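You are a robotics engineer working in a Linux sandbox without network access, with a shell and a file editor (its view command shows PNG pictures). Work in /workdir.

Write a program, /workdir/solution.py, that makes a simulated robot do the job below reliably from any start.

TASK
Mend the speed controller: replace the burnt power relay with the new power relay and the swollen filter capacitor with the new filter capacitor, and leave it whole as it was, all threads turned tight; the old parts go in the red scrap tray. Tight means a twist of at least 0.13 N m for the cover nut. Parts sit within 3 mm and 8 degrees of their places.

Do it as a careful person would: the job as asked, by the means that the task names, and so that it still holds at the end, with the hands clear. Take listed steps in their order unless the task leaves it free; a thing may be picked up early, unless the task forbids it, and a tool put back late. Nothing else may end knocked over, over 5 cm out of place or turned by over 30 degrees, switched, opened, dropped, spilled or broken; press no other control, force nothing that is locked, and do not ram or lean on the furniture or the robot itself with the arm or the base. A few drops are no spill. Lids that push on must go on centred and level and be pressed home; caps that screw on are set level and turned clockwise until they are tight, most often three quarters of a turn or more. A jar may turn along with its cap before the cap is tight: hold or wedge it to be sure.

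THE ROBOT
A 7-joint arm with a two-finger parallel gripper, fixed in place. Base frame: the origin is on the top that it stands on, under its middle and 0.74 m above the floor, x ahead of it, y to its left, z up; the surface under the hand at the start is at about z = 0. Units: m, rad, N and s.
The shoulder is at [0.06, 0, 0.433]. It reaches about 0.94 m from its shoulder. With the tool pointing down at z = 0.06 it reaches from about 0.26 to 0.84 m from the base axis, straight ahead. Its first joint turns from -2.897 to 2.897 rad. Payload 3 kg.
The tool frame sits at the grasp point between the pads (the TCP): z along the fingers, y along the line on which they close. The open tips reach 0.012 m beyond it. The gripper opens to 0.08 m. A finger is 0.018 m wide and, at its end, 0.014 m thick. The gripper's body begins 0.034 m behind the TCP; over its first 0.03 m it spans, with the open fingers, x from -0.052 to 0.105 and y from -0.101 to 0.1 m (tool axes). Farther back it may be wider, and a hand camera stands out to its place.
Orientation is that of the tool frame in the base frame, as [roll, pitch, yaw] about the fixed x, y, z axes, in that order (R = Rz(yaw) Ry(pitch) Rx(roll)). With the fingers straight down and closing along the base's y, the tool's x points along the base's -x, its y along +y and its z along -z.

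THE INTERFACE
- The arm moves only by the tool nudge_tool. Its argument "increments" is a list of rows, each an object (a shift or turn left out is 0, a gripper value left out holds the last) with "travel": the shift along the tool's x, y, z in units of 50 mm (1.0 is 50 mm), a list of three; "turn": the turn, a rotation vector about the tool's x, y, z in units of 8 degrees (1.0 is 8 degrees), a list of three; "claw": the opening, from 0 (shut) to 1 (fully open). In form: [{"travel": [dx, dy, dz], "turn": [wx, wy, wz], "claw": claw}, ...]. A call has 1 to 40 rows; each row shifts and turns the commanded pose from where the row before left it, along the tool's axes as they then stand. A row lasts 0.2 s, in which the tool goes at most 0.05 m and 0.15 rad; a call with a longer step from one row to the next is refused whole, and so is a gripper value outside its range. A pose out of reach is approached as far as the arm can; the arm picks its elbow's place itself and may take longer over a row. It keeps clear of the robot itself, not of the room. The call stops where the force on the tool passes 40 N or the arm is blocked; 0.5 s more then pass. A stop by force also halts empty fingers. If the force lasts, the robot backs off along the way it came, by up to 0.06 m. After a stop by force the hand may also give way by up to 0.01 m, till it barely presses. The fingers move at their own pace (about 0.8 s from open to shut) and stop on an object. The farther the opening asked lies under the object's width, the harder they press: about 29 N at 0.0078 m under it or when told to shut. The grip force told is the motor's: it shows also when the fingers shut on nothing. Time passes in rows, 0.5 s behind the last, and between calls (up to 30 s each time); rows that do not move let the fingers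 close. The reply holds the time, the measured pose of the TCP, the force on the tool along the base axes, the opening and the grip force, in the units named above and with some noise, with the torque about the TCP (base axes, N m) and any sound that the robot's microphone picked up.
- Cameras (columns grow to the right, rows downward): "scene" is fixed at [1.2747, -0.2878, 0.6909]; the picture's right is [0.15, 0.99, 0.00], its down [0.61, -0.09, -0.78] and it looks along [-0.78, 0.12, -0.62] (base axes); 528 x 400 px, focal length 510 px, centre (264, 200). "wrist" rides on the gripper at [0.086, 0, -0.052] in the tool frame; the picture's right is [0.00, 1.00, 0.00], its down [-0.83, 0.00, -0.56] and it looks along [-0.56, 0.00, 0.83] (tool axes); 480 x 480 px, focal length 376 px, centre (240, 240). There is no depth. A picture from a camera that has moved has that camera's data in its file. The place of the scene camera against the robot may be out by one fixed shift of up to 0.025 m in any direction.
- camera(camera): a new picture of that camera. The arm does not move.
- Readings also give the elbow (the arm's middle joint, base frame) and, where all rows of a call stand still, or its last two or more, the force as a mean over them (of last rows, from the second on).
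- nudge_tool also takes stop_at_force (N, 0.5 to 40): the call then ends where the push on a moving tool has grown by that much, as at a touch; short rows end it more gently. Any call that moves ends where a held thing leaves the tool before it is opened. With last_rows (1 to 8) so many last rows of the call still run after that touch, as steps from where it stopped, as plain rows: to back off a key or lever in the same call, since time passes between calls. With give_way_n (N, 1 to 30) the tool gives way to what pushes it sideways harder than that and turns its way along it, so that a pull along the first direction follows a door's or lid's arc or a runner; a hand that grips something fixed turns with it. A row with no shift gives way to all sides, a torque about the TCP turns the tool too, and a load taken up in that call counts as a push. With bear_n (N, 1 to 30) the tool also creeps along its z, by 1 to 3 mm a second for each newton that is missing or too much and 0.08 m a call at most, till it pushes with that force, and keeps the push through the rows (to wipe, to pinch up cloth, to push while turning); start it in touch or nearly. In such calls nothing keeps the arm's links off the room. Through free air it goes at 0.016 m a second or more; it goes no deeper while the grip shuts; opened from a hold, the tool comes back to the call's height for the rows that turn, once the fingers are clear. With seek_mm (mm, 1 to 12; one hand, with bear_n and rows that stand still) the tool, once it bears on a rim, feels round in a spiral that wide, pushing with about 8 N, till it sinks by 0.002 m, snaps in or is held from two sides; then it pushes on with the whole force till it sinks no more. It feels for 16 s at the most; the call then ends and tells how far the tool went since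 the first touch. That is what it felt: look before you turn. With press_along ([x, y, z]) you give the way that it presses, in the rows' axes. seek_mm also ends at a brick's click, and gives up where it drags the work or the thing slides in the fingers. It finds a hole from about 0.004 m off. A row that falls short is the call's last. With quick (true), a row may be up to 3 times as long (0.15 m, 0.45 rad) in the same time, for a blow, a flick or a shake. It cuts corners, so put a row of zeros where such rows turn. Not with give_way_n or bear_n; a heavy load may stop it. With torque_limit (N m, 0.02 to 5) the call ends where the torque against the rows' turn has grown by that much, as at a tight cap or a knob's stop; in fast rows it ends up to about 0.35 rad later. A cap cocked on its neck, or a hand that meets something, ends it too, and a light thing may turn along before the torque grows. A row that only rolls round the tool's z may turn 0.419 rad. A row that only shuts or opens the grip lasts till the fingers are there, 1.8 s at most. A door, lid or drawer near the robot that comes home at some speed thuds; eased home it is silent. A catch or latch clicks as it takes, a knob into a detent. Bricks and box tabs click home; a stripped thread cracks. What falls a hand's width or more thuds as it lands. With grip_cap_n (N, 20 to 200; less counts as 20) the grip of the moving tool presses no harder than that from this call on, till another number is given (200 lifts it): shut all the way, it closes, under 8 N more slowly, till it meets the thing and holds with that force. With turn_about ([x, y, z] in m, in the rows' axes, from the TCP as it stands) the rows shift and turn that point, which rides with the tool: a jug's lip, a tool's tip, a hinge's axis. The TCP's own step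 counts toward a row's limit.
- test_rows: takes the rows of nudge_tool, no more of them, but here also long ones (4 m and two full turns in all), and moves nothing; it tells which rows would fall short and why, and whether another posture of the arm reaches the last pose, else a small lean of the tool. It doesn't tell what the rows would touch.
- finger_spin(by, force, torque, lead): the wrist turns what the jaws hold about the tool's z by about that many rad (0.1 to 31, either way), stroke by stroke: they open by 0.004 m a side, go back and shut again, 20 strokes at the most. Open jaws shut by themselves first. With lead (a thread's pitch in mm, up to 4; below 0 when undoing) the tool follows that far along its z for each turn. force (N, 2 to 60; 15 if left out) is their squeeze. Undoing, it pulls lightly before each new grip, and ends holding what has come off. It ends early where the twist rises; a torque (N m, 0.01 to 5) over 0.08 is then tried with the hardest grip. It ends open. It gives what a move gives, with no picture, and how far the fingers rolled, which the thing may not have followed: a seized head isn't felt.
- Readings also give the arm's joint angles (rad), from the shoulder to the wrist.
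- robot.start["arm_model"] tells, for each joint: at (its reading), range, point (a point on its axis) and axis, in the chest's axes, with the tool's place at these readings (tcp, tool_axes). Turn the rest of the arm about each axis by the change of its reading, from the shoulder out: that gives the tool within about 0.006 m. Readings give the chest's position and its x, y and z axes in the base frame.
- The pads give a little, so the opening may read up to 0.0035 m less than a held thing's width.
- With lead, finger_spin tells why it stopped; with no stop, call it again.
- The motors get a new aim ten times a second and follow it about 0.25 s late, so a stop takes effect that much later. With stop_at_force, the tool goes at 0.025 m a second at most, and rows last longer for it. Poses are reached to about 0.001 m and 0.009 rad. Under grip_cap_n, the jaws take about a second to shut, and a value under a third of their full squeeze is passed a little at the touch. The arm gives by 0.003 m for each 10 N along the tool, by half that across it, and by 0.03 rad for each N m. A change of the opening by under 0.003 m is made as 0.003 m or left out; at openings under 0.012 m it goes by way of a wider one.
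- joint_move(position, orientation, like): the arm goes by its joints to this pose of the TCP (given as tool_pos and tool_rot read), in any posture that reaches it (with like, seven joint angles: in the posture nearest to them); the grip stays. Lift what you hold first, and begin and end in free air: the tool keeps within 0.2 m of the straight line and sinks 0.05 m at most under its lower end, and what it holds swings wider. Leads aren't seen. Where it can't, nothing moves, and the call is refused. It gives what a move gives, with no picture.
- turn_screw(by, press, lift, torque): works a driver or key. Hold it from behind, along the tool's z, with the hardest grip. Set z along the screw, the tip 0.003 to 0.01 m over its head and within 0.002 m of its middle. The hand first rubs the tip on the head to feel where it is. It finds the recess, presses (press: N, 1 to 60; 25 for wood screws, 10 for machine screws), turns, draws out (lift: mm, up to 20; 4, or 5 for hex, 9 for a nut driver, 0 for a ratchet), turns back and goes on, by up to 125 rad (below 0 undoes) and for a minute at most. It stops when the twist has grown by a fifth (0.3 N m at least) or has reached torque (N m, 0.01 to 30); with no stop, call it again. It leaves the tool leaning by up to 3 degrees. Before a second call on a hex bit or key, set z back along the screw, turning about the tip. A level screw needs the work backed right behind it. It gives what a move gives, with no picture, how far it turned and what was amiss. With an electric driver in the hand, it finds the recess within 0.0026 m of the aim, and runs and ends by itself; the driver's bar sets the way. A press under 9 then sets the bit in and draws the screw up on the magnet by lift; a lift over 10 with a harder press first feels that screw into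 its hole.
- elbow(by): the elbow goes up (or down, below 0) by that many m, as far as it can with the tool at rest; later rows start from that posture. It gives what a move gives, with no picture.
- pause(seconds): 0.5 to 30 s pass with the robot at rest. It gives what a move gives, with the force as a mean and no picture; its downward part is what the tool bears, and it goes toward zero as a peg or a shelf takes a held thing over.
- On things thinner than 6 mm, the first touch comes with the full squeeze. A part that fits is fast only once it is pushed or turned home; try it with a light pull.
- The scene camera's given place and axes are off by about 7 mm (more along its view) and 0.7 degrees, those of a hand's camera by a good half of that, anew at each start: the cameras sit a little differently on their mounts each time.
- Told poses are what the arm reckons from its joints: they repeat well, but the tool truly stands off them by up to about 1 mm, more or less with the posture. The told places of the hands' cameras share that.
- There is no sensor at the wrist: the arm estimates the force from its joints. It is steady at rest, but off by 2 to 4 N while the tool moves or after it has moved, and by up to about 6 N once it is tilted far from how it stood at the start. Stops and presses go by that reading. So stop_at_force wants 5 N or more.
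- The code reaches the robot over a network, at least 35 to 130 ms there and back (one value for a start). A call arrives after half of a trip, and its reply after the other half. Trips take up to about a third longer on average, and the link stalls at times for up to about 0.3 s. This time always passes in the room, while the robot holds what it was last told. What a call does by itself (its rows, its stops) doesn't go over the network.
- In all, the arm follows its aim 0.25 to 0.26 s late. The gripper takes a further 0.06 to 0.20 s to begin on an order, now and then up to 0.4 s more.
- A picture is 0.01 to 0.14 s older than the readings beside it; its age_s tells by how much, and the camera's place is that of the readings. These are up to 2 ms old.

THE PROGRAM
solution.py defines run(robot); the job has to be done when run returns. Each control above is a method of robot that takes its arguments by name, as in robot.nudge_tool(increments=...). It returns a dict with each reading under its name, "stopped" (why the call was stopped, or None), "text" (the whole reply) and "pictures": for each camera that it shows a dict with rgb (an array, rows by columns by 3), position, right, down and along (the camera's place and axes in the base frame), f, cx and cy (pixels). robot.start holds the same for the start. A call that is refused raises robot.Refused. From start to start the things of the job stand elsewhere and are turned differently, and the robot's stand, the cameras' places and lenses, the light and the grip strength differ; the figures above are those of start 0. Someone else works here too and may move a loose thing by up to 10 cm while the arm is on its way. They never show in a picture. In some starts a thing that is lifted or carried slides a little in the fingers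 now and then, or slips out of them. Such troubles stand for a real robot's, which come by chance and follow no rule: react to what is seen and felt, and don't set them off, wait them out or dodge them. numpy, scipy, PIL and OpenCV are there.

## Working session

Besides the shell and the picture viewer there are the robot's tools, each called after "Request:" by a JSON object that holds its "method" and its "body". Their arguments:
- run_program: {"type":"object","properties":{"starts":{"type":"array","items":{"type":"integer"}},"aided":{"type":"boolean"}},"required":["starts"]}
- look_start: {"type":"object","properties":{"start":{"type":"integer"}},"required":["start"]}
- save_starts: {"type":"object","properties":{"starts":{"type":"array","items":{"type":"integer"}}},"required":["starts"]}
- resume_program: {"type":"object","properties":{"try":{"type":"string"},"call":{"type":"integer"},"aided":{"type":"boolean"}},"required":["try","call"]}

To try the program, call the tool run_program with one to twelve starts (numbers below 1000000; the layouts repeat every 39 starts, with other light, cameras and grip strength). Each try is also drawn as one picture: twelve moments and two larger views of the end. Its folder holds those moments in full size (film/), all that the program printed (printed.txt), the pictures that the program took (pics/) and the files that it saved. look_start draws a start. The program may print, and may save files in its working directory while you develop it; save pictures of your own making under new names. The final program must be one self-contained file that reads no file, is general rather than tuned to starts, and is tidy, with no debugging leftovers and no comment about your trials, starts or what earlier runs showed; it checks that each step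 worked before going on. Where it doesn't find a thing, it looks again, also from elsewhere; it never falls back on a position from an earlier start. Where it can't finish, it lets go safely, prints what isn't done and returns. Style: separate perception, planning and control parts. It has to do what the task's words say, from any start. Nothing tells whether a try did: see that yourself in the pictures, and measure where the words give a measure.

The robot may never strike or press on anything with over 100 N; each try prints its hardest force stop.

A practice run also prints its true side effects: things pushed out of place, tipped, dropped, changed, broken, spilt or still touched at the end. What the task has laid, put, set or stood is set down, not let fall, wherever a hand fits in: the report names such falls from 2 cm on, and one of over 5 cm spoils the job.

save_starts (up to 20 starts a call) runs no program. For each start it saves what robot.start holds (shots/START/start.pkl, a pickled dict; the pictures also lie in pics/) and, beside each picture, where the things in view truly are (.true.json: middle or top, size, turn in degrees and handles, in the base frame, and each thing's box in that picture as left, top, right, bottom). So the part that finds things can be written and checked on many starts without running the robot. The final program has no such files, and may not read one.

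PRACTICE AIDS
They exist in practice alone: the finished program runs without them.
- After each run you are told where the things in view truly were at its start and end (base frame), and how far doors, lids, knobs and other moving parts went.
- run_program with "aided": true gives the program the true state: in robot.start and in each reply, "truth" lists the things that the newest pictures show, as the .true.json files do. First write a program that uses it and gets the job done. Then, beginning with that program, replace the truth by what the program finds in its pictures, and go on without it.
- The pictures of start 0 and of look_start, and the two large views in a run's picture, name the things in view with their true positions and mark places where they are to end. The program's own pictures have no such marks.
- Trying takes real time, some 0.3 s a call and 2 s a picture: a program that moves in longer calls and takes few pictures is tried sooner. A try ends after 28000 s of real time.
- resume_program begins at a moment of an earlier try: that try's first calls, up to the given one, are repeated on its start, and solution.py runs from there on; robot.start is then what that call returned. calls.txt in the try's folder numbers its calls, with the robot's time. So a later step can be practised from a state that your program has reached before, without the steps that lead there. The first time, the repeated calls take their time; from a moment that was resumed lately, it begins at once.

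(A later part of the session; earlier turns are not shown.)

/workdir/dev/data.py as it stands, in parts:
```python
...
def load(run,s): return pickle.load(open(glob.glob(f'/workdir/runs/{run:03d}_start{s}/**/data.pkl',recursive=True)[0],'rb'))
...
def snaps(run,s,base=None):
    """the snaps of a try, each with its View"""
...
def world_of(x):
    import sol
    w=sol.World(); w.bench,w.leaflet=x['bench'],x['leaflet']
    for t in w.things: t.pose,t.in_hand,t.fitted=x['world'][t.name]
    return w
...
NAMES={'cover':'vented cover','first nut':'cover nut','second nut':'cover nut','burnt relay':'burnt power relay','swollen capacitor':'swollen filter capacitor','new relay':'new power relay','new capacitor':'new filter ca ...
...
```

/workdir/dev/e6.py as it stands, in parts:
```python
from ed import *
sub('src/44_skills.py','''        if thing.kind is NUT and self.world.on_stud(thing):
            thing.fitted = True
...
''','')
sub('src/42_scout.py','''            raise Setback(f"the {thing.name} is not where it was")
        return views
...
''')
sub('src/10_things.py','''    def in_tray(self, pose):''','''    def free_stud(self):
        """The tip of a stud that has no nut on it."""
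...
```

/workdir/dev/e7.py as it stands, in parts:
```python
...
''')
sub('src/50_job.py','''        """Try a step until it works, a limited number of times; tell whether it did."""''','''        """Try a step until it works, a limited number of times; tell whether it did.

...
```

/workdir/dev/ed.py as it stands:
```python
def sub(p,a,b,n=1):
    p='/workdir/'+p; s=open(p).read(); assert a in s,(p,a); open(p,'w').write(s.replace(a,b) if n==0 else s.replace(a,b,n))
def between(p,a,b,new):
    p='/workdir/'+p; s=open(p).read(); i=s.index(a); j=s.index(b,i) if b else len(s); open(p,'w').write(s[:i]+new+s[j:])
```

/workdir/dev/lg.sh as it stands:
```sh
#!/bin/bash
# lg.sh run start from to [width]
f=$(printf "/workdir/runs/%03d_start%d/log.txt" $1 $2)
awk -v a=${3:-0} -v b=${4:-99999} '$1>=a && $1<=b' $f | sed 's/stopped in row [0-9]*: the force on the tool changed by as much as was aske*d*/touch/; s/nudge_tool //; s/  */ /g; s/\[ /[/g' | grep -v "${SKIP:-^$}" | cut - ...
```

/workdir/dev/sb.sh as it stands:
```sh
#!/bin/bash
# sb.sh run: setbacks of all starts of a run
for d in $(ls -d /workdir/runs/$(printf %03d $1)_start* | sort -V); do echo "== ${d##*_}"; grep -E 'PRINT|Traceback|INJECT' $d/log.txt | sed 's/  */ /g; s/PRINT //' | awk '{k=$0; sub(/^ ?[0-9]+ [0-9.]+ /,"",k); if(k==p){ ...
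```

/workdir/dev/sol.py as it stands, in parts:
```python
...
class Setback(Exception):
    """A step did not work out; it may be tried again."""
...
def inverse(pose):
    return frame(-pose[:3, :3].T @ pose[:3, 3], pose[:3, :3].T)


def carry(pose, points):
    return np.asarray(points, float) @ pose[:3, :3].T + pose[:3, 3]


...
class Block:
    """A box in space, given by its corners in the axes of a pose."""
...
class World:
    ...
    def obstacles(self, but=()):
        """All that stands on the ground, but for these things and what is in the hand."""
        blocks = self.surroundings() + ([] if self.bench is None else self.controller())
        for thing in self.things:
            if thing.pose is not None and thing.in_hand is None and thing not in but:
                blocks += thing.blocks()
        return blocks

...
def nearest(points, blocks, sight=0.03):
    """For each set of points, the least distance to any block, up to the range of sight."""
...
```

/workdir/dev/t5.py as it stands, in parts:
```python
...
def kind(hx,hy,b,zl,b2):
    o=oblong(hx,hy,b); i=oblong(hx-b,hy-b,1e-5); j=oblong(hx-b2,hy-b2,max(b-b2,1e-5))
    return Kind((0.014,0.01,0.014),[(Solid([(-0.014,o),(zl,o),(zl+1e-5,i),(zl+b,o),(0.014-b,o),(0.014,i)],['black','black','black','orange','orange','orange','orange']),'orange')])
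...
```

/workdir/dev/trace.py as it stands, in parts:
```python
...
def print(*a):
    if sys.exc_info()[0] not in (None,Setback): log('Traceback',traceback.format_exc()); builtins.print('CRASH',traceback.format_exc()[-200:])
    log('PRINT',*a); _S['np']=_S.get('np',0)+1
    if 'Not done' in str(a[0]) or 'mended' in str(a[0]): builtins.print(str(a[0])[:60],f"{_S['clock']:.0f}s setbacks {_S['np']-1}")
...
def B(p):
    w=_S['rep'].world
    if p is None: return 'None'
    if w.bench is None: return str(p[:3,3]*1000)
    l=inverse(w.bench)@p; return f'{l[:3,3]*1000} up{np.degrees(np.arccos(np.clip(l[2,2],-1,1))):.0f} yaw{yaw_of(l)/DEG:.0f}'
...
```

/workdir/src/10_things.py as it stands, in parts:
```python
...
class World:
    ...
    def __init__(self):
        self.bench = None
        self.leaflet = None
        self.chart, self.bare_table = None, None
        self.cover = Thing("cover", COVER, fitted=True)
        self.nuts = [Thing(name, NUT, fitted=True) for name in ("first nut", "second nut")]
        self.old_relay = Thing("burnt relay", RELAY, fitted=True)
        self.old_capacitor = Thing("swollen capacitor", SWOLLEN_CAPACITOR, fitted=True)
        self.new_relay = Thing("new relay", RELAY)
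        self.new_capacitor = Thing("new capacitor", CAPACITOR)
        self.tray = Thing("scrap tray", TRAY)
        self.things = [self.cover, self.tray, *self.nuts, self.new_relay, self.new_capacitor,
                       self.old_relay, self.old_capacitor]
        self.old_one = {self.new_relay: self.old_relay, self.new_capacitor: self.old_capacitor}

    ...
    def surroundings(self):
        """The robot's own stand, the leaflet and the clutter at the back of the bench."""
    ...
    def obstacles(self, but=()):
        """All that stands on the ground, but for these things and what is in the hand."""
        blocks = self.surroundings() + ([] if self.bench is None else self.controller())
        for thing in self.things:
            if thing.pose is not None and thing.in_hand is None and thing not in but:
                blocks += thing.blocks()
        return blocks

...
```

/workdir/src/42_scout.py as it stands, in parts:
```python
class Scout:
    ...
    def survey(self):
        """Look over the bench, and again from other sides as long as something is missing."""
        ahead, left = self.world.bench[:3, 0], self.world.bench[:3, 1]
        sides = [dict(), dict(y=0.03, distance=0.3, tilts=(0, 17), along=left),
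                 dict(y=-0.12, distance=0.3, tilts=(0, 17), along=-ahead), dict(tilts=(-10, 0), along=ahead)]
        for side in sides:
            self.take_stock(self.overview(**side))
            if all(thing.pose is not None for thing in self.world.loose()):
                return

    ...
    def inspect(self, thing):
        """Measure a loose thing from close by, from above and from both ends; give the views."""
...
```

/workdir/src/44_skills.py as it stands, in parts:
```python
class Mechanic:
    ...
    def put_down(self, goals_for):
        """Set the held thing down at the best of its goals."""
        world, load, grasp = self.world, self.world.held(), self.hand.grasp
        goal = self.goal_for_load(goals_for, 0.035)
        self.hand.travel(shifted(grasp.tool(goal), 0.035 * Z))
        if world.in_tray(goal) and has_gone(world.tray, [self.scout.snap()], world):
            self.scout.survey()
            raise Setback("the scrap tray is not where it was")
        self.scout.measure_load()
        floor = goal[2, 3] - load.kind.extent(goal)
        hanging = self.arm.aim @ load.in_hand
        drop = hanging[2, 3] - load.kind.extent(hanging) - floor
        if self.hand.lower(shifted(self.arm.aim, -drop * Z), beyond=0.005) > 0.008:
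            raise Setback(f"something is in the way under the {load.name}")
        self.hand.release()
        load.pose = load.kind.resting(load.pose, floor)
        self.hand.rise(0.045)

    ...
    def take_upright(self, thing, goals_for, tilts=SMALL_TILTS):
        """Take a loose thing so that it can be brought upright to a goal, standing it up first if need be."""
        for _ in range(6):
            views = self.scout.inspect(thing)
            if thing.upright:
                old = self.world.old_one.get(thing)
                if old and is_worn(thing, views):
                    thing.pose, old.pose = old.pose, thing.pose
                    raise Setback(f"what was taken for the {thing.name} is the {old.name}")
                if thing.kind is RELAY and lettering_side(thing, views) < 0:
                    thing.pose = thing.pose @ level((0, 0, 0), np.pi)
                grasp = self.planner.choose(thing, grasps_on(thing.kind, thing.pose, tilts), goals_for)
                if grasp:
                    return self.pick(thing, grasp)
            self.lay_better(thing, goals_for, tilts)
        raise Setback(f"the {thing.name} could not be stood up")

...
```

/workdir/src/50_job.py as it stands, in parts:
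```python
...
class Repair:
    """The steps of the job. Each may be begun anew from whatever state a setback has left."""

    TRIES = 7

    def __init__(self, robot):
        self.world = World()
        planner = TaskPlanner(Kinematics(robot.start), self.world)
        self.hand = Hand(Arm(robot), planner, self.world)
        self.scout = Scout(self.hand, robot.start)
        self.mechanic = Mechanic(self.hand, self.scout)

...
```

Request:
{"method": "run_program", "body": {"starts": [78,79,80,81,82,83,84,85,86,87,88,89], "aided": true}}

```text
start 78: the program ran to its end; ended at 1205 s after 771 calls; force stops 0; side effects: none; picture: runs/032_start78/film.png
truly, at the start (base frame, m): vented cover middle [0.633, -0.3, 0.055], turned 135.0 degrees; cover nut middle [0.678, -0.346, 0.083], turned 135.0 degrees; cover nut middle [0.588, -0.255, 0.083], turned 135.0 degrees; new power relay middle [0.704, -0.383, 0.018], turned -162.0 degrees; new filter capacitor middle [0.562, -0.064, 0.019], turned -150.0 degrees; red scrap tray top [0.474, -0.191, 0.012], turned -45.0 degrees; speed controller leaflet middle [0.486, -0.487, 0.133], turned 135.0 degrees; yellow bench cloth middle [0.182, -0.235, 0.024], its own corners [[0.156, -0.301, 0.002], [0.09, -0.242, 0.021], [0.171, -0.141, 0.014], [0.214, -0.36, 0.001]], 17% lying open; scrap tray middle [0.474, -0.191, 0.019], turned 135.0 degrees
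truly, at the end (base frame, m): vented cover middle [0.634, -0.299, 0.055], turned 135.0 degrees; cover nut middle [0.678, -0.345, 0.083], turned 48.0 degrees; cover nut middle [0.588, -0.254, 0.083], turned 92.0 degrees; burnt power relay middle [0.496, -0.211, 0.026], turned 120.0 degrees; swollen filter capacitor middle [0.454, -0.169, 0.029], turned -90.0 degrees; red scrap tray top [0.474, -0.19, 0.012], turned -45.0 degrees; scrap tray middle [0.474, -0.19, 0.019], turned 135.0 degrees; speed controller base middle [0.633, -0.299, 0.045], turned 135.0 degrees; repair jig middle [0.64, -0.292, 0.006], turned 135.0 degrees; speed controller leaflet middle [0.486, -0.487, 0.133], turned 135.0 degrees; yellow bench cloth middle [0.182, -0.235, 0.024], its own corners [[0.156, -0.301, 0.002], [0.09, -0.242, 0.021], [0.171, -0.141, 0.014], [0.214, -0.36, 0.001]], 17% lying open
The controller is mended. 1205s setbacks 1

start 79: the program ran to its end; ended at 1472 s after 855 calls; force stops 0; side effects: none; picture: runs/032_start79/film.png
truly, at the start (base frame, m): vented cover middle [0.704, -0.371, 0.055], turned 135.0 degrees; cover nut middle [0.749, -0.416, 0.083], turned 135.0 degrees; cover nut middle [0.658, -0.326, 0.083], turned 135.0 degrees; new power relay middle [0.781, -0.248, 0.015], turned 121.0 degrees; new filter capacitor middle [0.612, -0.11, 0.019], turned -129.0 degrees; red scrap tray top [0.566, -0.219, 0.012], turned 136.0 degrees; scrap tray middle [0.566, -0.219, 0.019], turned -44.0 degrees; yellow bench cloth middle [0.252, -0.306, 0.024], its own corners [[0.227, -0.371, 0.002], [0.161, -0.313, 0.021], [0.242, -0.212, 0.014], [0.285, -0.43, 0.001]], 17% lying open; speed controller base middle [0.704, -0.371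, 0.045], turned 135.0 degrees
truly, at the end (base frame, m): vented cover middle [0.702, -0.37, 0.055], turned 135.0 degrees; cover nut middle [0.747, -0.415, 0.083], turned -160.0 degrees; cover nut middle [0.657, -0.325, 0.083], turned -44.0 degrees; burnt power relay middle [0.587, -0.24, 0.026], turned 120.0 degrees; swollen filter capacitor middle [0.544, -0.198, 0.029], turned -90.0 degrees; red scrap tray top [0.565, -0.218, 0.012], turned 136.0 degrees; scrap tray middle [0.565, -0.218, 0.019], turned -44.0 degrees; speed controller base middle [0.702, -0.37, 0.045], turned 135.0 degrees; repair jig middle [0.71, -0.363, 0.006], turned 135.0 degrees; speed controller leaflet middle [0.517, -0.544, 0.133], turned 140.0 degrees; yellow bench cloth middle [0.252, -0.306, 0.024], its own corners [[0.227, -0.371, 0.002], [0.161, -0.313, 0.021], [0.242, -0.212, 0.014], [0.285, -0.43, 0.001]], 17% lying open
The controller is mended. 1471s setbacks 0

start 80: the program ran to its end; ended at 1272 s after 787 calls; force stops 0; side effects: none; picture: runs/032_start80/film.png
truly, at the start (base frame, m): vented cover middle [0.71, 0.235, 0.055], turned 180.0 degrees; cover nut middle [0.774, 0.235, 0.083], turned -180.0 degrees; cover nut middle [0.646, 0.235, 0.083], turned -180.0 degrees; new power relay middle [0.65, 0.145, 0.018], turned -125.0 degrees; new filter capacitor middle [0.47, 0.351, 0.019], turned -113.0 degrees; red scrap tray top [0.526, 0.189, 0.012], turned 45.0 degrees; scrap tray middle [0.526, 0.189, 0.019], turned -135.0 degrees; speed controller leaflet middle [0.697, -0.022, 0.133], turned 179.0 degrees; yellow bench cloth middle [0.345, -0.038, 0.024], its own corners [[0.373, -0.102, 0.002], [0.285, -0.107, 0.021],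 [0.271, 0.021, 0.014], [0.456, -0.103, 0.001]], 17% lying open; speed controller base middle [0.71, 0.235, 0.045], turned 180.0 degrees; repair jig middle [0.71, 0.245, 0.006], turned 180.0 degrees
truly, at the end (base frame, m): vented cover middle [0.708, 0.234, 0.055], turned 180.0 degrees; cover nut middle [0.773, 0.234, 0.083], turned 77.0 degrees; cover nut middle [0.645, 0.234, 0.083], turned 102.0 degrees; burnt power relay middle [0.548, 0.21, 0.026], turned 59.0 degrees; swollen filter capacitor middle [0.505, 0.167, 0.029], turned 0.0 degrees; red scrap tray top [0.525, 0.188, 0.012], turned 45.0 degrees; scrap tray middle [0.525, 0.188, 0.019], turned -135.0 degrees; speed controller base middle [0.709, 0.234, 0.045], turned 180.0 degrees; repair jig middle [0.709, 0.244, 0.006], turned 180.0 degrees; speed controller leaflet middle [0.697, -0.022, 0.133], turned 179.0 degrees; yellow bench cloth middle [0.345, -0.038, 0.024], its own corners [[0.373, -0.102, 0.002], [0.285, -0.107, 0.021], [0.271, 0.021, 0.014], [0.456, -0.103, 0.001]], 17% lying open
The controller is mended. 1272s setbacks 1

start 81: the program ran to its end; ended at 1318 s after 820 calls; force stops 0; side effects: none; picture: runs/032_start81/film.png
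truly, at the start (base frame, m): vented cover middle [0.371, 0.562, 0.055], turned -135.0 degrees; cover nut middle [0.416, 0.607, 0.083], turned -135.0 degrees; cover nut middle [0.326, 0.517, 0.083], turned -135.0 degrees; new power relay middle [0.291, 0.605, 0.018], turned 40.0 degrees; new filter capacitor middle [0.153, 0.494, 0.019], turned -54.0 degrees; red scrap tray top [0.262, 0.403, 0.012], turned 45.0 degrees; speed controller leaflet middle [0.566, 0.368, 0.133], turned -124.0 degrees; yellow bench cloth middle [0.306, 0.111, 0.024], its own corners [[0.371, 0.085, 0.002], [0.313, 0.02, 0.021], [0.212, 0.101, 0.014], [0.43, 0.144, 0.001]], 17% lying open
truly, at the end (base frame, m): vented cover middle [0.372, 0.563, 0.055], turned -135.0 degrees; cover nut middle [0.417, 0.608, 0.083], turned 23.0 degrees; burnt power relay middle [0.284, 0.426, 0.026], turned -119.0 degrees; swollen filter capacitor middle [0.24, 0.382, 0.029], turned -180.0 degrees; red scrap tray top [0.262, 0.404, 0.012], turned 45.0 degrees; scrap tray middle [0.262, 0.404, 0.019], turned -135.0 degrees; speed controller base middle [0.372, 0.563, 0.045], turned -135.0 degrees; repair jig middle [0.364, 0.57, 0.006], turned -135.0 degrees; speed controller leaflet middle [0.566, 0.368, 0.133], turned -124.0 degrees; yellow bench cloth middle [0.306, 0.111, 0.024], its own corners [[0.371, 0.085, 0.002], [0.313, 0.02, 0.021], [0.212, 0.101, 0.014], [0.43, 0.144, 0.001]], 17% lying open
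The controller is mended. 1318s setbacks 0

start 82: the program ran to its end; ended at 1374 s after 912 calls; force stops 0; side effects: none; picture: runs/032_start82/film.png
truly, at the start (base frame, m): vented cover middle [0.583, 0.35, 0.055], turned -135.0 degrees; cover nut middle [0.629, 0.395, 0.083], turned -135.0 degrees; cover nut middle [0.538, 0.305, 0.083], turned -135.0 degrees; new power relay middle [0.575, 0.466, 0.018], turned 8.0 degrees; new filter capacitor middle [0.373, 0.293, 0.019], turned -51.0 degrees; red scrap tray top [0.474, 0.191, 0.012], turned 45.0 degrees; yellow bench cloth middle [0.518, -0.101, 0.024], its own corners [[0.584, -0.127, 0.002], [0.525, -0.193, 0.021], [0.424, -0.112, 0.014], [0.643, -0.069, 0.001]], 17% lying open; scrap tray middle [0.474, 0.191, 0.019], turned -135.0 degrees; speed controller leaflet middle [0.759, 0.184, 0.133], turned -135.0 degrees
truly, at the end (base frame, m): vented cover middle [0.585, 0.35, 0.055], turned -135.0 degrees; cover nut middle [0.63, 0.395, 0.083], turned -131.0 degrees; cover nut middle [0.539, 0.305, 0.083], turned 66.0 degrees; burnt power relay middle [0.496, 0.211, 0.026], turned -150.0 degrees; swollen filter capacitor middle [0.454, 0.168, 0.029], turned 180.0 degrees; red scrap tray top [0.475, 0.191, 0.012], turned 45.0 degrees; scrap tray middle [0.475, 0.191, 0.019], turned -135.0 degrees; speed controller base middle [0.585, 0.35, 0.045], turned -135.0 degrees; repair jig middle [0.577, 0.357, 0.006], turned -135.0 degrees; speed controller leaflet middle [0.759, 0.184, 0.133], turned -135.0 degrees; yellow bench cloth middle [0.518, -0.101, 0.024], its own corners [[0.584, -0.127, 0.002], [0.525, -0.193, 0.021], [0.424, -0.112, 0.014], [0.643, -0.069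, 0.001]], 17% lying open
The controller is mended. 1374s setbacks 2

start 83: the program ran to its end; ended at 1304 s after 813 calls; force stops 0; side effects: none; picture: runs/032_start83/film.png
truly, at the start (base frame, m): vented cover middle [0.71, 0.085, 0.055], turned 180.0 degrees; cover nut middle [0.774, 0.085, 0.083], turned -180.0 degrees; cover nut middle [0.646, 0.085, 0.083], turned -180.0 degrees; new power relay middle [0.778, 0.184, 0.018], turned 75.0 degrees; new filter capacitor middle [0.48, 0.178, 0.019], turned -96.0 degrees; red scrap tray top [0.475, 0.082, 0.012], turned -100.0 degrees; yellow bench cloth middle [0.345, -0.188, 0.024], its own corners [[0.373, -0.252, 0.002], [0.285, -0.257, 0.021], [0.271, -0.129, 0.014], [0.456, -0.253, 0.001]], 17% lying open; speed controller leaflet middle [0.686, -0.2, 0.133], turned 173.0 degrees; scrap tray middle [0.475, 0.082, 0.019], turned 80.0 degrees
truly, at the end (base frame, m): vented cover middle [0.711, 0.086, 0.055], turned 180.0 degrees; cover nut middle [0.774, 0.085, 0.083], turned -3.0 degrees; cover nut middle [0.646, 0.086, 0.083], turned 84.0 degrees; burnt power relay middle [0.481, 0.112, 0.026], turned 90.0 degrees; swollen filter capacitor middle [0.47, 0.052, 0.029], turned -150.0 degrees; red scrap tray top [0.475, 0.083, 0.012], turned -100.0 degrees; scrap tray middle [0.475, 0.083, 0.019], turned 80.0 degrees; speed controller base middle [0.71, 0.085, 0.045], turned 180.0 degrees; repair jig middle [0.71, 0.095, 0.006], turned 180.0 degrees; speed controller leaflet middle [0.686, -0.2, 0.133], turned 173.0 degrees; yellow bench cloth middle [0.345, -0.188, 0.024], its own corners [[0.373, -0.252, 0.002], [0.285, -0.257, 0.021], [0.271, -0.129, 0.014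], [0.456, -0.253, 0.001]], 17% lying open
The controller is mended. 1304s setbacks 0

start 84: the program ran to its end; ended at 1372 s after 844 calls; force stops 0; side effects: none; picture: runs/032_start84/film.png
truly, at the start (base frame, m): vented cover middle [0.668, -0.336, 0.055], turned 135.0 degrees; cover nut middle [0.714, -0.381, 0.083], turned 135.0 degrees; cover nut middle [0.623, -0.29, 0.083], turned 135.0 degrees; new power relay middle [0.636, -0.213, 0.018], turned 17.0 degrees; new filter capacitor middle [0.557, -0.15, 0.019], turned -150.0 degrees; red scrap tray top [0.509, -0.226, 0.012], turned -45.0 degrees; scrap tray middle [0.509, -0.226, 0.019], turned 135.0 degrees; speed controller leaflet middle [0.473, -0.49, 0.133], turned 131.0 degrees; yellow bench cloth middle [0.217, -0.27, 0.024], its own corners [[0.191, -0.336, 0.002], [0.126, -0.277, 0.021], [0.207, -0.177, 0.014], [0.25, -0.395, 0.001]], 17% lying open; speed controller base middle [0.668, -0.336, 0.045], turned 135.0 degrees; repair jig middle [0.675, -0.329, 0.006], turned 135.0 degrees
truly, at the end (base frame, m): vented cover middle [0.67, -0.335, 0.055], turned 135.0 degrees; cover nut middle [0.714, -0.381, 0.083], turned 47.0 degrees; cover nut middle [0.624, -0.29, 0.083], turned -35.0 degrees; burnt power relay middle [0.53, -0.245, 0.026], turned 120.0 degrees; swollen filter capacitor middle [0.491, -0.204, 0.029], turned -90.0 degrees; red scrap tray top [0.51, -0.226, 0.012], turned -45.0 degrees; scrap tray middle [0.51, -0.226, 0.019], turned 135.0 degrees; speed controller base middle [0.669, -0.335, 0.045], turned 135.0 degrees; repair jig middle [0.676, -0.328, 0.006], turned 135.0 degrees; speed controller leaflet middle [0.473, -0.49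, 0.133], turned 131.0 degrees; yellow bench cloth middle [0.217, -0.27, 0.024], its own corners [[0.191, -0.336, 0.002], [0.126, -0.277, 0.021], [0.207, -0.177, 0.014], [0.25, -0.395, 0.001]], 17% lying open
The controller is mended. 1372s setbacks 2

start 85: the program ran to its end; ended at 1180 s after 759 calls; force stops 0; side effects: none; picture: runs/032_start85/film.png
truly, at the start (base frame, m): vented cover middle [0.407, 0.598, 0.055], turned -135.0 degrees; cover nut middle [0.452, 0.643, 0.083], turned -135.0 degrees; cover nut middle [0.361, 0.552, 0.083], turned -135.0 degrees; new power relay middle [0.317, 0.691, 0.018], turned 1.0 degrees; new filter capacitor middle [0.206, 0.538, 0.019], turned -54.0 degrees; red scrap tray top [0.267, 0.457, 0.012], turned -138.0 degrees; scrap tray middle [0.267, 0.457, 0.019], turned 42.0 degrees; speed controller base middle [0.407, 0.598, 0.045], turned -135.0 degrees; yellow bench cloth middle [0.341, 0.146, 0.024], its own corners [[0.407, 0.121, 0.002], [0.348, 0.055, 0.021], [0.248, 0.136, 0.014], [0.466, 0.179, 0.001]], 17% lying open; repair jig middle [0.4, 0.605, 0.006], turned -135.0 degrees; speed controller leaflet middle [0.618, 0.43, 0.133], turned -137.0 degrees
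truly, at the end (base frame, m): vented cover middle [0.406, 0.596, 0.055], turned -135.0 degrees; cover nut middle [0.452, 0.641, 0.083], turned -42.0 degrees; cover nut middle [0.361, 0.551, 0.083], turned 44.0 degrees; burnt power relay middle [0.289, 0.477, 0.026], turned 30.0 degrees; swollen filter capacitor middle [0.246, 0.437, 0.029], turned 0.0 degrees; red scrap tray top [0.267, 0.457, 0.012], turned -138.0 degrees; scrap tray middle [0.267, 0.457, 0.019], turned 42.0 degrees; speed controller base middle [0.407, 0.596, 0.045], turned -135.0 degrees; repair jig middle [0.4, 0.604, 0.006], turned -135.0 degrees; yellow bench cloth middle [0.341, 0.146, 0.024], its own corners [[0.407, 0.121, 0.002], [0.348, 0.055, 0.021], [0.248, 0.136, 0.014], [0.466, 0.179, 0.001]], 17% lying open; speed controller leaflet middle [0.618, 0.43, 0.133], turned -137.0 degrees
The controller is mended. 1180s setbacks 0

start 86: the program ran to its end; ended at 1495 s after 884 calls; force stops 0; side effects: none; picture: runs/032_start86/film.png
truly, at the start (base frame, m): vented cover middle [0.407, 0.668, 0.055], turned -135.0 degrees; cover nut middle [0.452, 0.713, 0.083], turned -135.0 degrees; cover nut middle [0.361, 0.623, 0.083], turned -135.0 degrees; new power relay middle [0.27, 0.643, 0.018], turned 145.0 degrees; new filter capacitor middle [0.146, 0.58, 0.019], turned -95.0 degrees; red scrap tray top [0.274, 0.513, 0.012], turned -142.0 degrees; scrap tray middle [0.274, 0.513, 0.019], turned 38.0 degrees
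truly, at the end (base frame, m): vented cover middle [0.407, 0.667, 0.055], turned -135.0 degrees; cover nut middle [0.452, 0.713, 0.083], turned -177.0 degrees; cover nut middle [0.361, 0.623, 0.083], turned 139.0 degrees; burnt power relay middle [0.251, 0.496, 0.026], turned 30.0 degrees; swollen filter capacitor middle [0.299, 0.532, 0.029], turned 150.0 degrees; red scrap tray top [0.274, 0.513, 0.012], turned -142.0 degrees; scrap tray middle [0.274, 0.513, 0.019], turned 38.0 degrees; speed controller base middle [0.407, 0.668, 0.045], turned -135.0 degrees; repair jig middle [0.4, 0.675, 0.006], turned -135.0 degrees; speed controller leaflet middle [0.581, 0.474, 0.133], turned -137.0 degrees; yellow bench cloth middle [0.341, 0.217, 0.024], its own corners [[0.407, 0.191, 0.002], [0.348, 0.126, 0.021], [0.248, 0.207, 0.014], [0.466, 0.249, 0.001]], 17% lying open
The controller is mended. 1495s setbacks 0

start 87: the program ran to its end; ended at 1494 s after 914 calls; force stops 0; side effects: none; picture: runs/032_start87/film.png
truly, at the start (base frame, m): vented cover middle [0.407, 0.668, 0.055], turned -135.0 degrees; cover nut middle [0.452, 0.713, 0.083], turned -135.0 degrees; cover nut middle [0.361, 0.623, 0.083], turned -135.0 degrees; new power relay middle [0.195, 0.635, 0.018], turned 157.0 degrees; new filter capacitor middle [0.14, 0.604, 0.015], turned 139.0 degrees; red scrap tray top [0.248, 0.514, 0.012], turned -42.0 degrees; yellow bench cloth middle [0.341, 0.217, 0.024], its own corners [[0.407, 0.191, 0.002], [0.348, 0.126, 0.021], [0.248, 0.207, 0.014], [0.466, 0.249, 0.001]], 17% lying open
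truly, at the end (base frame, m): vented cover middle [0.404, 0.668, 0.055], turned -135.0 degrees; cover nut middle [0.45, 0.713, 0.083], turned -123.0 degrees; cover nut middle [0.36, 0.623, 0.083], turned 106.0 degrees; burnt power relay middle [0.223, 0.535, 0.026], turned 150.0 degrees; swollen filter capacitor middle [0.269, 0.494, 0.029], turned -90.0 degrees; red scrap tray top [0.247, 0.514, 0.012], turned -42.0 degrees; scrap tray middle [0.247, 0.514, 0.019], turned 138.0 degrees; speed controller base middle [0.405, 0.668, 0.045], turned -135.0 degrees; repair jig middle [0.398, 0.675, 0.006], turned -135.0 degrees; speed controller leaflet middle [0.583, 0.497, 0.133], turned -140.0 degrees; yellow bench cloth middle [0.341, 0.217, 0.024], its own corners [[0.407, 0.191, 0.002], [0.348, 0.126, 0.021], [0.248, 0.207, 0.014], [0.466, 0.249, 0.001]], 17% lying open
The controller is mended. 1494s setbacks 1

start 88: the program ran to its end; ended at 1263 s after 820 calls; force stops 1, the hardest at 40 N; side effects: none; picture: runs/032_start88/film.png
truly, at the start (base frame, m): vented cover middle [0.336, 0.597, 0.055], turned -135.0 degrees; cover nut middle [0.381, 0.643, 0.083], turned -135.0 degrees; cover nut middle [0.291, 0.552, 0.083], turned -135.0 degrees; new power relay middle [0.421, 0.689, 0.018], turned 153.0 degrees; new filter capacitor middle [0.178, 0.499, 0.019], turned -41.0 degrees; red scrap tray top [0.226, 0.438, 0.012], turned 45.0 degrees; scrap tray middle [0.226, 0.438, 0.019], turned -135.0 degrees; yellow bench cloth middle [0.27, 0.146, 0.024], its own corners [[0.336, 0.121, 0.002], [0.277, 0.055, 0.021], [0.177, 0.136, 0.014], [0.395, 0.179, 0.001]], 17% lying open; speed controller base middle [0.336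, 0.597, 0.045], turned -135.0 degrees; repair jig middle [0.329, 0.605, 0.006], turned -135.0 degrees; speed controller leaflet middle [0.503, 0.41, 0.133], turned -137.0 degrees
truly, at the end (base frame, m): vented cover middle [0.336, 0.599, 0.055], turned -135.0 degrees; cover nut middle [0.382, 0.643, 0.083], turned -153.0 degrees; cover nut middle [0.29, 0.553, 0.083], turned -44.0 degrees; burnt power relay middle [0.248, 0.461, 0.026], turned -120.0 degrees; swollen filter capacitor middle [0.205, 0.42, 0.029], turned -1.0 degrees; red scrap tray top [0.226, 0.439, 0.012], turned 45.0 degrees; scrap tray middle [0.226, 0.439, 0.019], turned -135.0 degrees; speed controller base middle [0.336, 0.598, 0.045], turned -135.0 degrees; repair jig middle [0.329, 0.605, 0.006], turned -135.0 degrees; speed controller leaflet middle [0.503, 0.41, 0.133], turned -137.0 degrees; yellow bench cloth middle [0.27, 0.146, 0.024], its own corners [[0.336, 0.121, 0.002], [0.277, 0.055, 0.021], [0.177, 0.136, 0.014], [0.395, 0.179, 0.001]], 17% lying open
The controller is mended. 1263s setbacks 0

start 89: the program ran to its end; ended at 637 s after 403 calls; force stops 0; side effects: none; picture: runs/032_start89/film.png
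truly, at the start (base frame, m): vented cover middle [0.407, 0.527, 0.055], turned -135.0 degrees; cover nut middle [0.452, 0.572, 0.083], turned -135.0 degrees; cover nut middle [0.361, 0.481, 0.083], turned -135.0 degrees; new power relay middle [0.267, 0.598, 0.014], turned -80.0 degrees; new filter capacitor middle [0.208, 0.436, 0.023], turned -135.0 degrees; red scrap tray top [0.267, 0.348, 0.012], turned -115.0 degrees; yellow bench cloth middle [0.341, 0.075, 0.024], its own corners [[0.407, 0.05, 0.002], [0.348, -0.016, 0.021], [0.248, 0.065, 0.014], [0.466, 0.108, 0.001]], 17% lying open; speed controller leaflet middle [0.619, 0.33, 0.133], turned -128.0 degrees; scrap tray middle [0.267, 0.348, 0.019], turned 65.0 degrees
truly, at the end (base frame, m): vented cover middle [0.533, 0.626, 0.043], turned 135.0 degrees; cover nut middle [0.075, 0.378, 0.007], turned -129.0 degrees; cover nut middle [0.173, 0.535, 0.007], turned 51.0 degrees; new power relay middle [0.257, 0.508, 0.022], turned -58.0 degrees; new filter capacitor middle [0.277, 0.49, 0.023], turned -139.0 degrees; burnt power relay middle [0.254, 0.322, 0.026], turned 60.0 degrees; swollen filter capacitor middle [0.374, 0.523, 0.049], turned -135.0 degrees; red scrap tray top [0.267, 0.348, 0.012], turned -115.0 degrees; speed controller base middle [0.407, 0.528, 0.045], turned -135.0 degrees; repair jig middle [0.4, 0.534, 0.006], turned -135.0 degrees; scrap tray middle [0.267, 0.348, 0.019], turned 65.0 degrees; speed controller leaflet middle [0.619, 0.33, 0.133], turned -128.0 degrees
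Not done: fit the new relay; scrap the swollen capacitor; fi 637s setbacks 7
```

```bash
cd /workdir && dev/sb.sh 32; SKIP='stroke |creep|take_stock' dev/lg.sh 32 89 215 403 150 | head -90; grep -B4 -A4 '40 N' runs/032_start88/log.txt | sed 's/  */ /g' | cut -c1-150
```

```text
== start78
149 take off the second nut: the second nut SLIP
== start79
== start80
629 tighten the second nut: the jaws missed the second nut
== start81
== start82
272 fit the new relay: the new relay SLIP x2
== start83
== start84
174 take off the cover: the cover SLIP
428 fit the new capacitor: the new capacitor SLIP
== start85
== start86
== start87
292 fit the new relay: the jaws missed the new relay
== start88
== start89
240 fit the new relay: something is in the way under the new relay x2
279 fit the new relay: something is in the way to the new relay x2
328 fit the new relay: something is in the way under the new relay x2
400 fit the new relay: something is in the way to the new relay
403 Not done: fit the new relay; scrap the swollen capacitor; fi
 224 384.0 = new relay [47.6 -149.6 14. ] up90 yaw54 err[0.4 0.4 -0. ] t90
 224 384.0 lay_better new relay
 224 384.0 pick new relay
 228 394.4 recheck new relay [48.1 -149.5 14. ] up90 yaw55 err[0.2 -0. -0. ] t90 m1.0
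 231 399.4 lower left 0.6 off[0.5 -0.3] F[-2.0, -0.5, 1.8]
 232 400.7 grip o0.0274 f34.9 tilt16 askew0 planned[-0.5 0.4 9.9]
 235 403.3 measure_load [0.8 0.4 9.7] pitch-165.1 m0.96 new relay [48.9 -148.7 49.7] up91 yaw55 err[0.2 -1.2 0.7] t92
 235 403.3 put_down
 238 406.6 measure_load [0.5 0.3 9.8] pitch-164.5 m0.91 new relay [119.7 -89.5 53.1] up90 yaw-18 err[-1. -0.1 0.1] t91
 239 408.0 ! touch F [-0.8, -1.9, 0.3] z 0.0577 o 0.0274
 240 409.0 ! touch F [-0.2, -0.6, 1.9] z 0.0577 o 0.0274
 240 409.0 lower left 29.7 off[0.5 0.5] F[-0.2, -0.6, 1.9]
 240 409.0 PRINT fit the new relay: something is in the way under the new relay
 240 409.0 let_go
 244 412.7 measure_load [0.4 0.3 9.8] pitch-165.3 m0.89 new relay [119.9 -88.9 122.2] up90 yaw-18 err[-0.8 0.4 -0.8] t91
 244 412.7 put_down
 247 419.0 measure_load [0.4 0.4 9.9] pitch-167.1 m0.88 new relay [120.4 -90. 53. ] up90 yaw165 err[1.1 -0.2 0. ] t90
 248 420.2 ! touch F [0.0, -2.3, 1.0] z 0.0576 o 0.0274
 249 421.3 ! touch F [-0.9, -0.1, 3.2] z 0.0575 o 0.0274
 249 421.3 lower left 29.5 off[-0.2 0.4] F[-0.9, -0.1, 3.2]
 249 421.3 PRINT fit the new relay: something is in the way under the new relay
 249 421.3 let_go
 253 424.9 measure_load [0.5 0.4 9.7] pitch-166.6 m0.91 new relay [119.5 -90. 122.4] up90 yaw165 err[0.7 -0.6 0.4] t90
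 253 424.9 put_down
 256 427.1 measure_load [0.6 0.4 9.7] pitch-170.1 m0.89 new relay [119.7 -89.9 53.3] up90 yaw165 err[0.7 0.2 0.3] t90
 257 428.4 ! touch F [-0.7, -3.1, 1.4] z 0.0573 o 0.0274
 258 429.4 ! touch F [-1.0, -1.9, 0.7] z 0.0572 o 0.0274
 258 429.4 lower left 29.5 off[-0.3 0.2] F[-1.0, -1.9, 0.7]
 259 430.4 ! touch F [-0.8, -1.1, 0.9] z 0.0577 o 0.0274
 260 431.4 ! touch F [-2.5, -1.3, 3.0] z 0.0577 o 0.0274
 260 431.4 lower left 57.7 off[0.1 1.1] F[-2.5, -1.3, 3.0]
 261 432.8 release [120.5 -90.8 57.5] up179 yaw165
 262 434.6 plug_in new relay
 262 434.6 take_upright new relay
 262 434.6 inspect new relay
 272 448.6 = new relay [131.2 -96. 22. ] up90 yaw-131 err[0.2 0.5 0. ] t90
 272 448.6 lay_better new relay
 272 448.6 pick new relay
 276 457.2 recheck new relay [131.4 -95.6 22. ] up90 yaw-120 err[0.3 -0. 0. ] t90 m0.99
 278 460.4 ! touch F [-2.8, -1.4, 0.8] z 0.0517 o 0.0356
 279 461.4 ! touch F [-2.1, -1.2, 0.7] z 0.0518 o 0.0356
 279 461.4 lower left 23.9 off[0.2 -0.5] F[-2.1, -1.2, 0.7]
 279 461.4 PRINT fit the new relay: something is in the way to the new relay
 279 461.4 let_go
 282 465.3 plug_in new relay
 282 465.3 take_upright new relay
 282 465.3 inspect new relay
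 292 479.4 = new relay [131.3 -95.8 22. ] up90 yaw-138 err[0.3 0.3 0. ] t90
 292 479.4 lay_better new relay
 292 479.4 pick new relay
 296 487.6 recheck new relay [131.3 -95.8 22. ] up90 yaw-131 err[0.3 0.2 0. ] t90 m0.99
 298 490.9 ! touch F [-0.7, -0.3, 1.2] z 0.0516 o 0.0356
 299 491.9 ! touch F [-1.9, -2.4, 0.6] z 0.052 o 0.0356
 299 491.9 lower left 24.1 off[0.3 -0.5] F[-1.9, -2.4, 0.6]
 299 491.9 PRINT fit the new relay: something is in the way to the new relay
 299 491.9 let_go
 302 495.7 plug_in new relay
 302 495.7 take_upright new relay
 302 495.7 inspect new relay
 312 509.9 = new relay [131.3 -95.8 22. ] up90 yaw-138 err[0.3 0.2 0. ] t90
 312 509.9 lay_better new relay
 312 509.9 pick new relay
 316 517.8 recheck new relay [131.1 -95.7 22. ] up90 yaw-151 err[0.4 0.3 0. ] t90 m0.8
 319 522.8 lower left -0.0 off[0.4 0. ] F[-0.8, -0.2, 0.5]
 320 524.1 grip o0.0274 f35.5 tilt0 askew0 planned[-0.4 0.1 9.6]
 323 526.7 measure_load [0.7 0.5 9.6] pitch-53.8 m0.97 new relay [131.3 -94.4 56.7] up90 yaw-32 err[0.2 -0.7 -0.3] t90
 323 526.7 put_down
 326 531.5 measure_load [0.7 0.4 9.5] pitch-77.8 m0.98 new relay [119.9 -90. 56.6] up90 yaw74 err[-0.5 0.2 -0.4] t90
 327 532.7 ! touch F [-1.9, -0.5, 1.1] z 0.0614 o 0.0274
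 328 533.7 ! touch F [-1.6, -1.6, 0.5] z 0.0613 o 0.0274
 328 533.7 lower left 29.7 off[0.4 -0. ] F[-1.6, -1.6, 0.5]
 328 533.7 PRINT fit the new relay: something is in the way under the new relay
 328 533.7 let_go
 332 537.4 measure_load [0.7 0.4 9.6] pitch-83.8 m0.96 new relay [120. -90.1 126.2] up90 yaw64 err[-0.7 0.2 0.2] t90
 332 537.4 put_down
 335 539.8 measure_load [0.7 0.4 9.6] pitch-81.1 m0.97 new relay [120. -90.3 56.9] up90 yaw66 err[-0.9 0.3 -0.1] t90
 336 541.1 ! touch F [-1.1, -0.5, 2.0] z 0.0615 o 0.0274
 337 542.1 ! touch F [-1.6, -1.4, 1.3] z 0.0616 o 0.0274
 337 542.1 lower left 30.0 off[-0.3 0.5] F[-1.6, -1.4, 1.3]
 338 543.1 ! touch F [-0.1, 0.2, 0.7] z 0.0615 o 0.0274
 339 544.1 ! touch F [-1.2, -0.6, 1.0] z 0.0615 o 0.0274
 339 544.1 lower left 61.5 off[-0.4 1. ] F[-1.2, -0.6, 1.0]
 340 545.2 release [119.8 -89.8 61.4] up180 yaw-15
 341 547.0 plug_in new relay
 341 547.0 take_upright new relay
 341 547.0 inspect new relay
 351 559.1 = new relay [111.2 -111.8 22. ] up180 yaw113 err[0.2 0.7 -0. ] t180
 351 559.1 lay_better new relay
 351 559.1 pick new relay
 355 571.4 recheck new relay [111.2 -112.3 22. ] up180 yaw116 err[-0.1 1.1 -0. ] t180 m0.54
 682 1049.4 measure_load [-1.7 0.4 8.4] pitch-0.7 m0.80 second nut [258.4 -90. 48.4] up1 yaw135 err[ 0.5 0.8 -0.6] t0
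 689 1065.8 measure_fixture [-63.8 0.3 80.9] up0 yaw0 moved [ 0.1 -0.3 -2.1] m0.92
 691 1066.6 measure_load [-2.6 0.3 9. ] pitch-0.2 m0.95 second nut [-63.7 -0.8 147. ] up1 yaw-9 err[-0.9 -0.3 -1. ] t1
 694 1071.4 lower left 0.4 off[-0.1 0.6] F[1.5, -1.6, -0.2]
 699 1077.4 ! nudge_tool stopped in row 5: the force on the tool passed its limit at 40 N (the F [1.5, -2.1, -0.4] z 0.0972 o 0.0208
 699 1077.4 lower left 0.2 off[-0.5 -0.7] F[1.5, -2.1, -0.4]
 701 1081.3 tighten second nut
 704 1089.5 stroke -3.6 off[ 1.2 -1. -0.5] F[3.5, -5.7, -1.2] o0.0205
 707 1097.6 stroke -3.6 off[ 0.8 -0.7 -0. ] F[3.3, -3.5, -0.3] o0.0205
```

View /workdir/runs/032_start89/film.png

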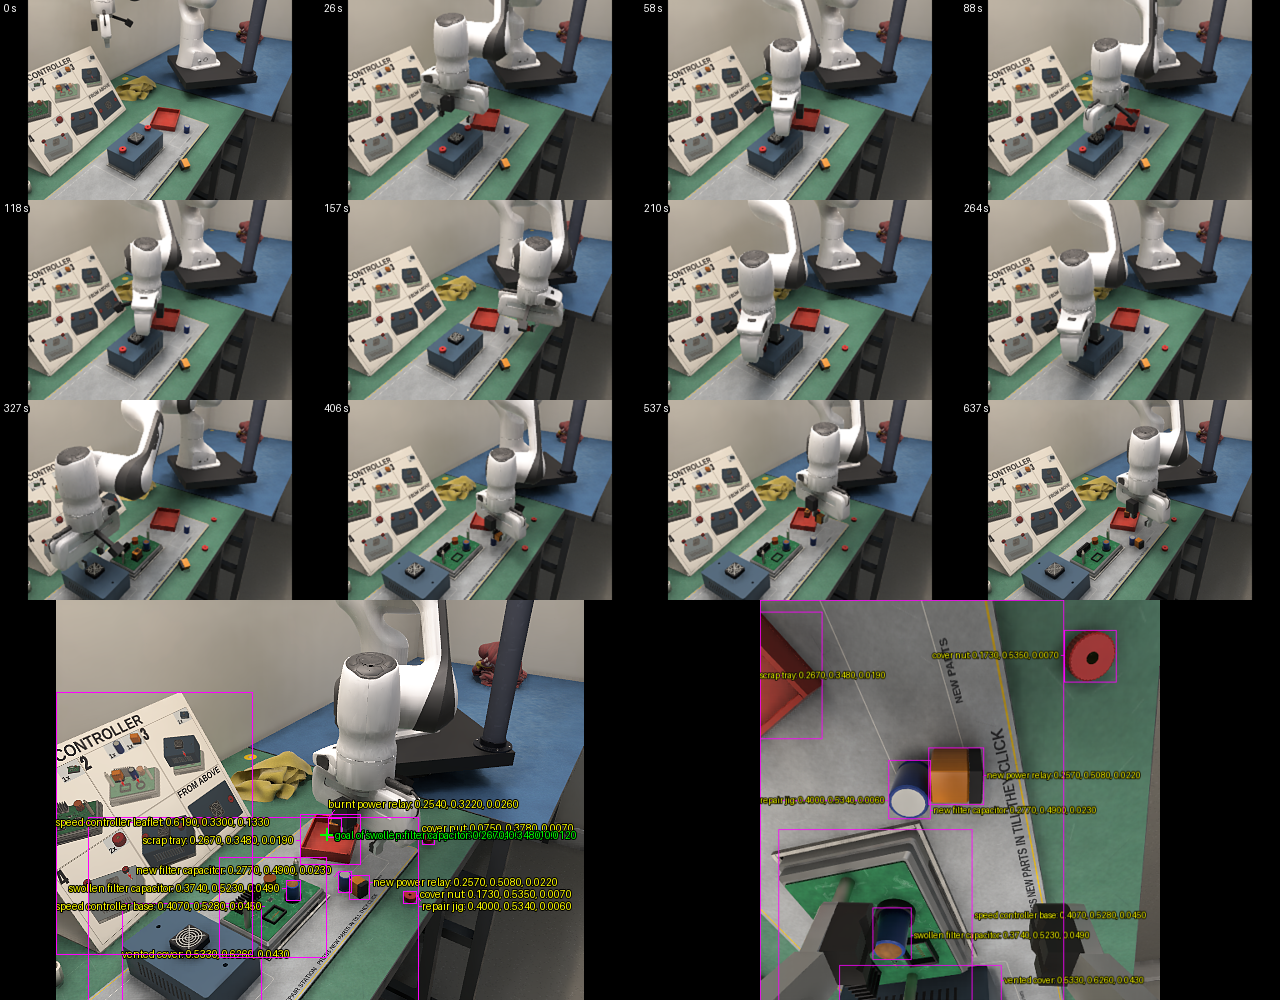

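```bash
cd /workdir/dev && cat > t36.py <<'E'
import glob,pickle,numpy as np,sol,re
from data import *
np.set_printoptions(precision=0,suppress=True)
for d in sorted(glob.glob('/workdir/runs/02[2-8]_start*')+glob.glob('/workdir/runs/03[2-9]_start*')):
    try: S=pickle.load(open(d+'/snaps.pkl','rb'))
    except Exception: continue
    for name in ('new relay','new capacitor','scrap tray','cover'):
        last=None; touched=False
        for x in S:
            pose,ih,fit=x['world'][name]
            if ih is not None or fit: last=None; continue
            tr=[q for q in x['truth'] if q['name']==NAMES[name]]
            if not tr or x['bench'] is None: continue
            c=np.array(tr[0]['centre'])
            if last is not None and np.linalg.norm(c-last[0])>0.015:
                w=world_of(x); t=[t for t in w.things if t.name==name][0]; B=lambda p:sol.carry(sol.inverse(w.bench),p)*1000
                hand=[y['tool'][:3,3] for y in S if last[1]<=y['call']<=x['call']]
                print(d[14:],name,'calls',last[1],x['call'],x['by'][-3:-1],B(last[0]),B(c),'t',last[2],tr[0]['tilt'],'room',round(1000*sol.nearest(c[None],w.obstacles([t]),0.2)),'hand',round(1000*min(np.linalg.norm(h-last[0]) for h in hand)))
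            last=(c,x['call'],tr[0]['tilt'])
E
python3 t36.py | sed 's/  */ /g' | cut -c1-170
```

```text
026_start25 new relay calls 231 236 ['transfer', 'pick'] [-111. 75. 18.] [-182. 42. 18.] t 90 90 room 99 hand 66
026_start27 new capacitor calls 451 455 ['transfer', 'pick'] [183. -79. 19.] [243. -75. 19.] t 90 90 room 62 hand 66
026_start30 new capacitor calls 382 386 ['transfer', 'pick'] [237. -72. 19.] [180. -76. 19.] t 90 90 room 27 hand 66
027_start37 new capacitor calls 388 392 ['transfer', 'pick'] [227. -39. 19.] [132. -65. 19.] t 90 90 room 50 hand 67
028_start40 cover calls 651 655 ['take_upright', 'pick'] [ 419. -121. 35.] [446. -37. 35.] t 0 0 room 179 hand 95
028_start42 new relay calls 86 94 ['measure_nut', 'measure_fixture'] [ 26. -86. 18.] [ 119. -106. 18.] t 90 90 room 55 hand 116
028_start54 cover calls 228 236 ['inspect', 'look_at'] [-190. 51. 43.] [-220. 44. 43.] t 0 0 room 99 hand 155
032_start89 new capacitor calls 210 218 ['inspect', 'look_at'] [205. -76. 23.] [120. -70. 23.] t 0 0 room 40 hand 133
```

```bash
cd /workdir/dev && cat > e8.py <<'E'
from ed import *
sub('src/10_things.py','''        self.chart, self.bare_table = None, None
''','''        self.chart, self.bare_table = None, None
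        self.felt = []  # blocks round places where the hand has met something since the last survey
''')
sub('src/10_things.py','''        blocks = self.surroundings() + ([] if''','''        blocks = self.surroundings() + self.felt + ([] if''')
sub('src/42_scout.py','''        ahead, left = self.world.bench[:3, 0], self.world.bench[:3, 1]
''','''        self.world.felt = []
        ahead, left = self.world.bench[:3, 0], self.world.bench[:3, 1]
''')
sub('src/44_skills.py','''> 0.008:
            raise Setback(f"something is in the way under''','''> 0.008:
            world.felt.append(Block(goal, -load.kind.half - 0.015, load.kind.half + 0.015))
            raise Setback(f"something is in the way under''')
sub('src/44_skills.py','''        for _ in range(6):
            views = self.scout.inspect(thing)
''','''        for _ in range(6):
            self.scout.survey()
            views = self.scout.inspect(thing)
''')
sub('src/50_job.py','TRIES = 7','TRIES = 10')
E
python3 e8.py; cd ..; SKIP='creep|take_stock' dev/lg.sh 32 80 605 660 150; SKIP='stroke |creep|take_stock' dev/lg.sh 32 87 280 320 150 | head -14
```

```text
 611 989.4 measure_fixture [64.3 -0.2 82.5] up0 yaw-25 moved [-0.4 -0.3 -0.5] m0.99
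 611 989.4 STEP tighten the second nut
 611 989.4 start_nut second nut
 611 989.4 strokes tilt0 span3.6
 611 989.4 take_upright second nut
 611 989.4 inspect second nut
 621 1004.1 = second nut [100.2 -170.3 6.5] up0 yaw180 err[-0.6 -1. -0.5] t0
 621 1004.1 pick second nut
 625 1008.7 recheck second nut [100. -170.5 6.5] up0 yaw180 err[-0.3 -0.8 -0.5] t0 m1.0
 628 1013.9 lower left -0.0 off[0.1 0.2] F[-1.1, 0.6, -1.8]
 629 1015.7 PRINT tighten the second nut: the jaws missed the second nut
 629 1015.7 let_go
 632 1020.0 start_nut second nut
 632 1020.0 strokes tilt0 span3.6
 632 1020.0 take_upright second nut
 632 1020.0 inspect second nut
 642 1037.4 = second nut [45.8 -172. 6.5] up0 yaw180 err[-0.1 -1. -0.5] t0
 642 1037.4 pick second nut
 646 1042.2 recheck second nut [45.6 -171.8 6.5] up0 yaw180 err[0.1 -1.2 -0.5] t0 m0.99
 649 1047.4 lower left -0.2 off[0.3 -0.1] F[-0.2, 0.5, 0.1]
 650 1048.8 grip o0.0212 f28.0 tilt0 askew0 planned[-0.2 -0.3 7.4]
 653 1051.4 measure_load [0.5 -0.5 8. ] pitch-0.6 m0.86 second nut [45.3 -172.6 40.7] up1 yaw180 err[0.4 0.7 -1.3] t0
 659 1066.4 measure_fixture [-63.5 0.2 81.8] up0 yaw0 moved [-0.5 -0.2 -1.2] m0.96
 284 525.8 = new relay [170.3 -128.4 14.8] up3 yaw-68 err[0.2 4.7 -3.2] t90
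 284 525.8 worn False
 284 525.8 lettering 0.0
 284 525.8 pick new relay
 288 532.8 recheck new relay [170.2 -128. 14.8] up3 yaw-69 err[0.5 4.4 -3.2] t90 m0.8
 291 537.8 lower left -0.3 off[-0.3 -0.1] F[1.2, -0.3, -0.7]
 292 538.9 PRINT fit the new relay: the jaws missed the new relay
 292 538.9 let_go
 295 543.3 plug_in new relay
 295 543.3 take_upright new relay
 295 543.3 inspect new relay
 305 555.8 = new relay [170.4 -127.7 18. ] up90 yaw-70 err[-1.4 1.1 0. ] t90
 305 555.8 lay_better new relay
 305 555.8 pick new relay
```

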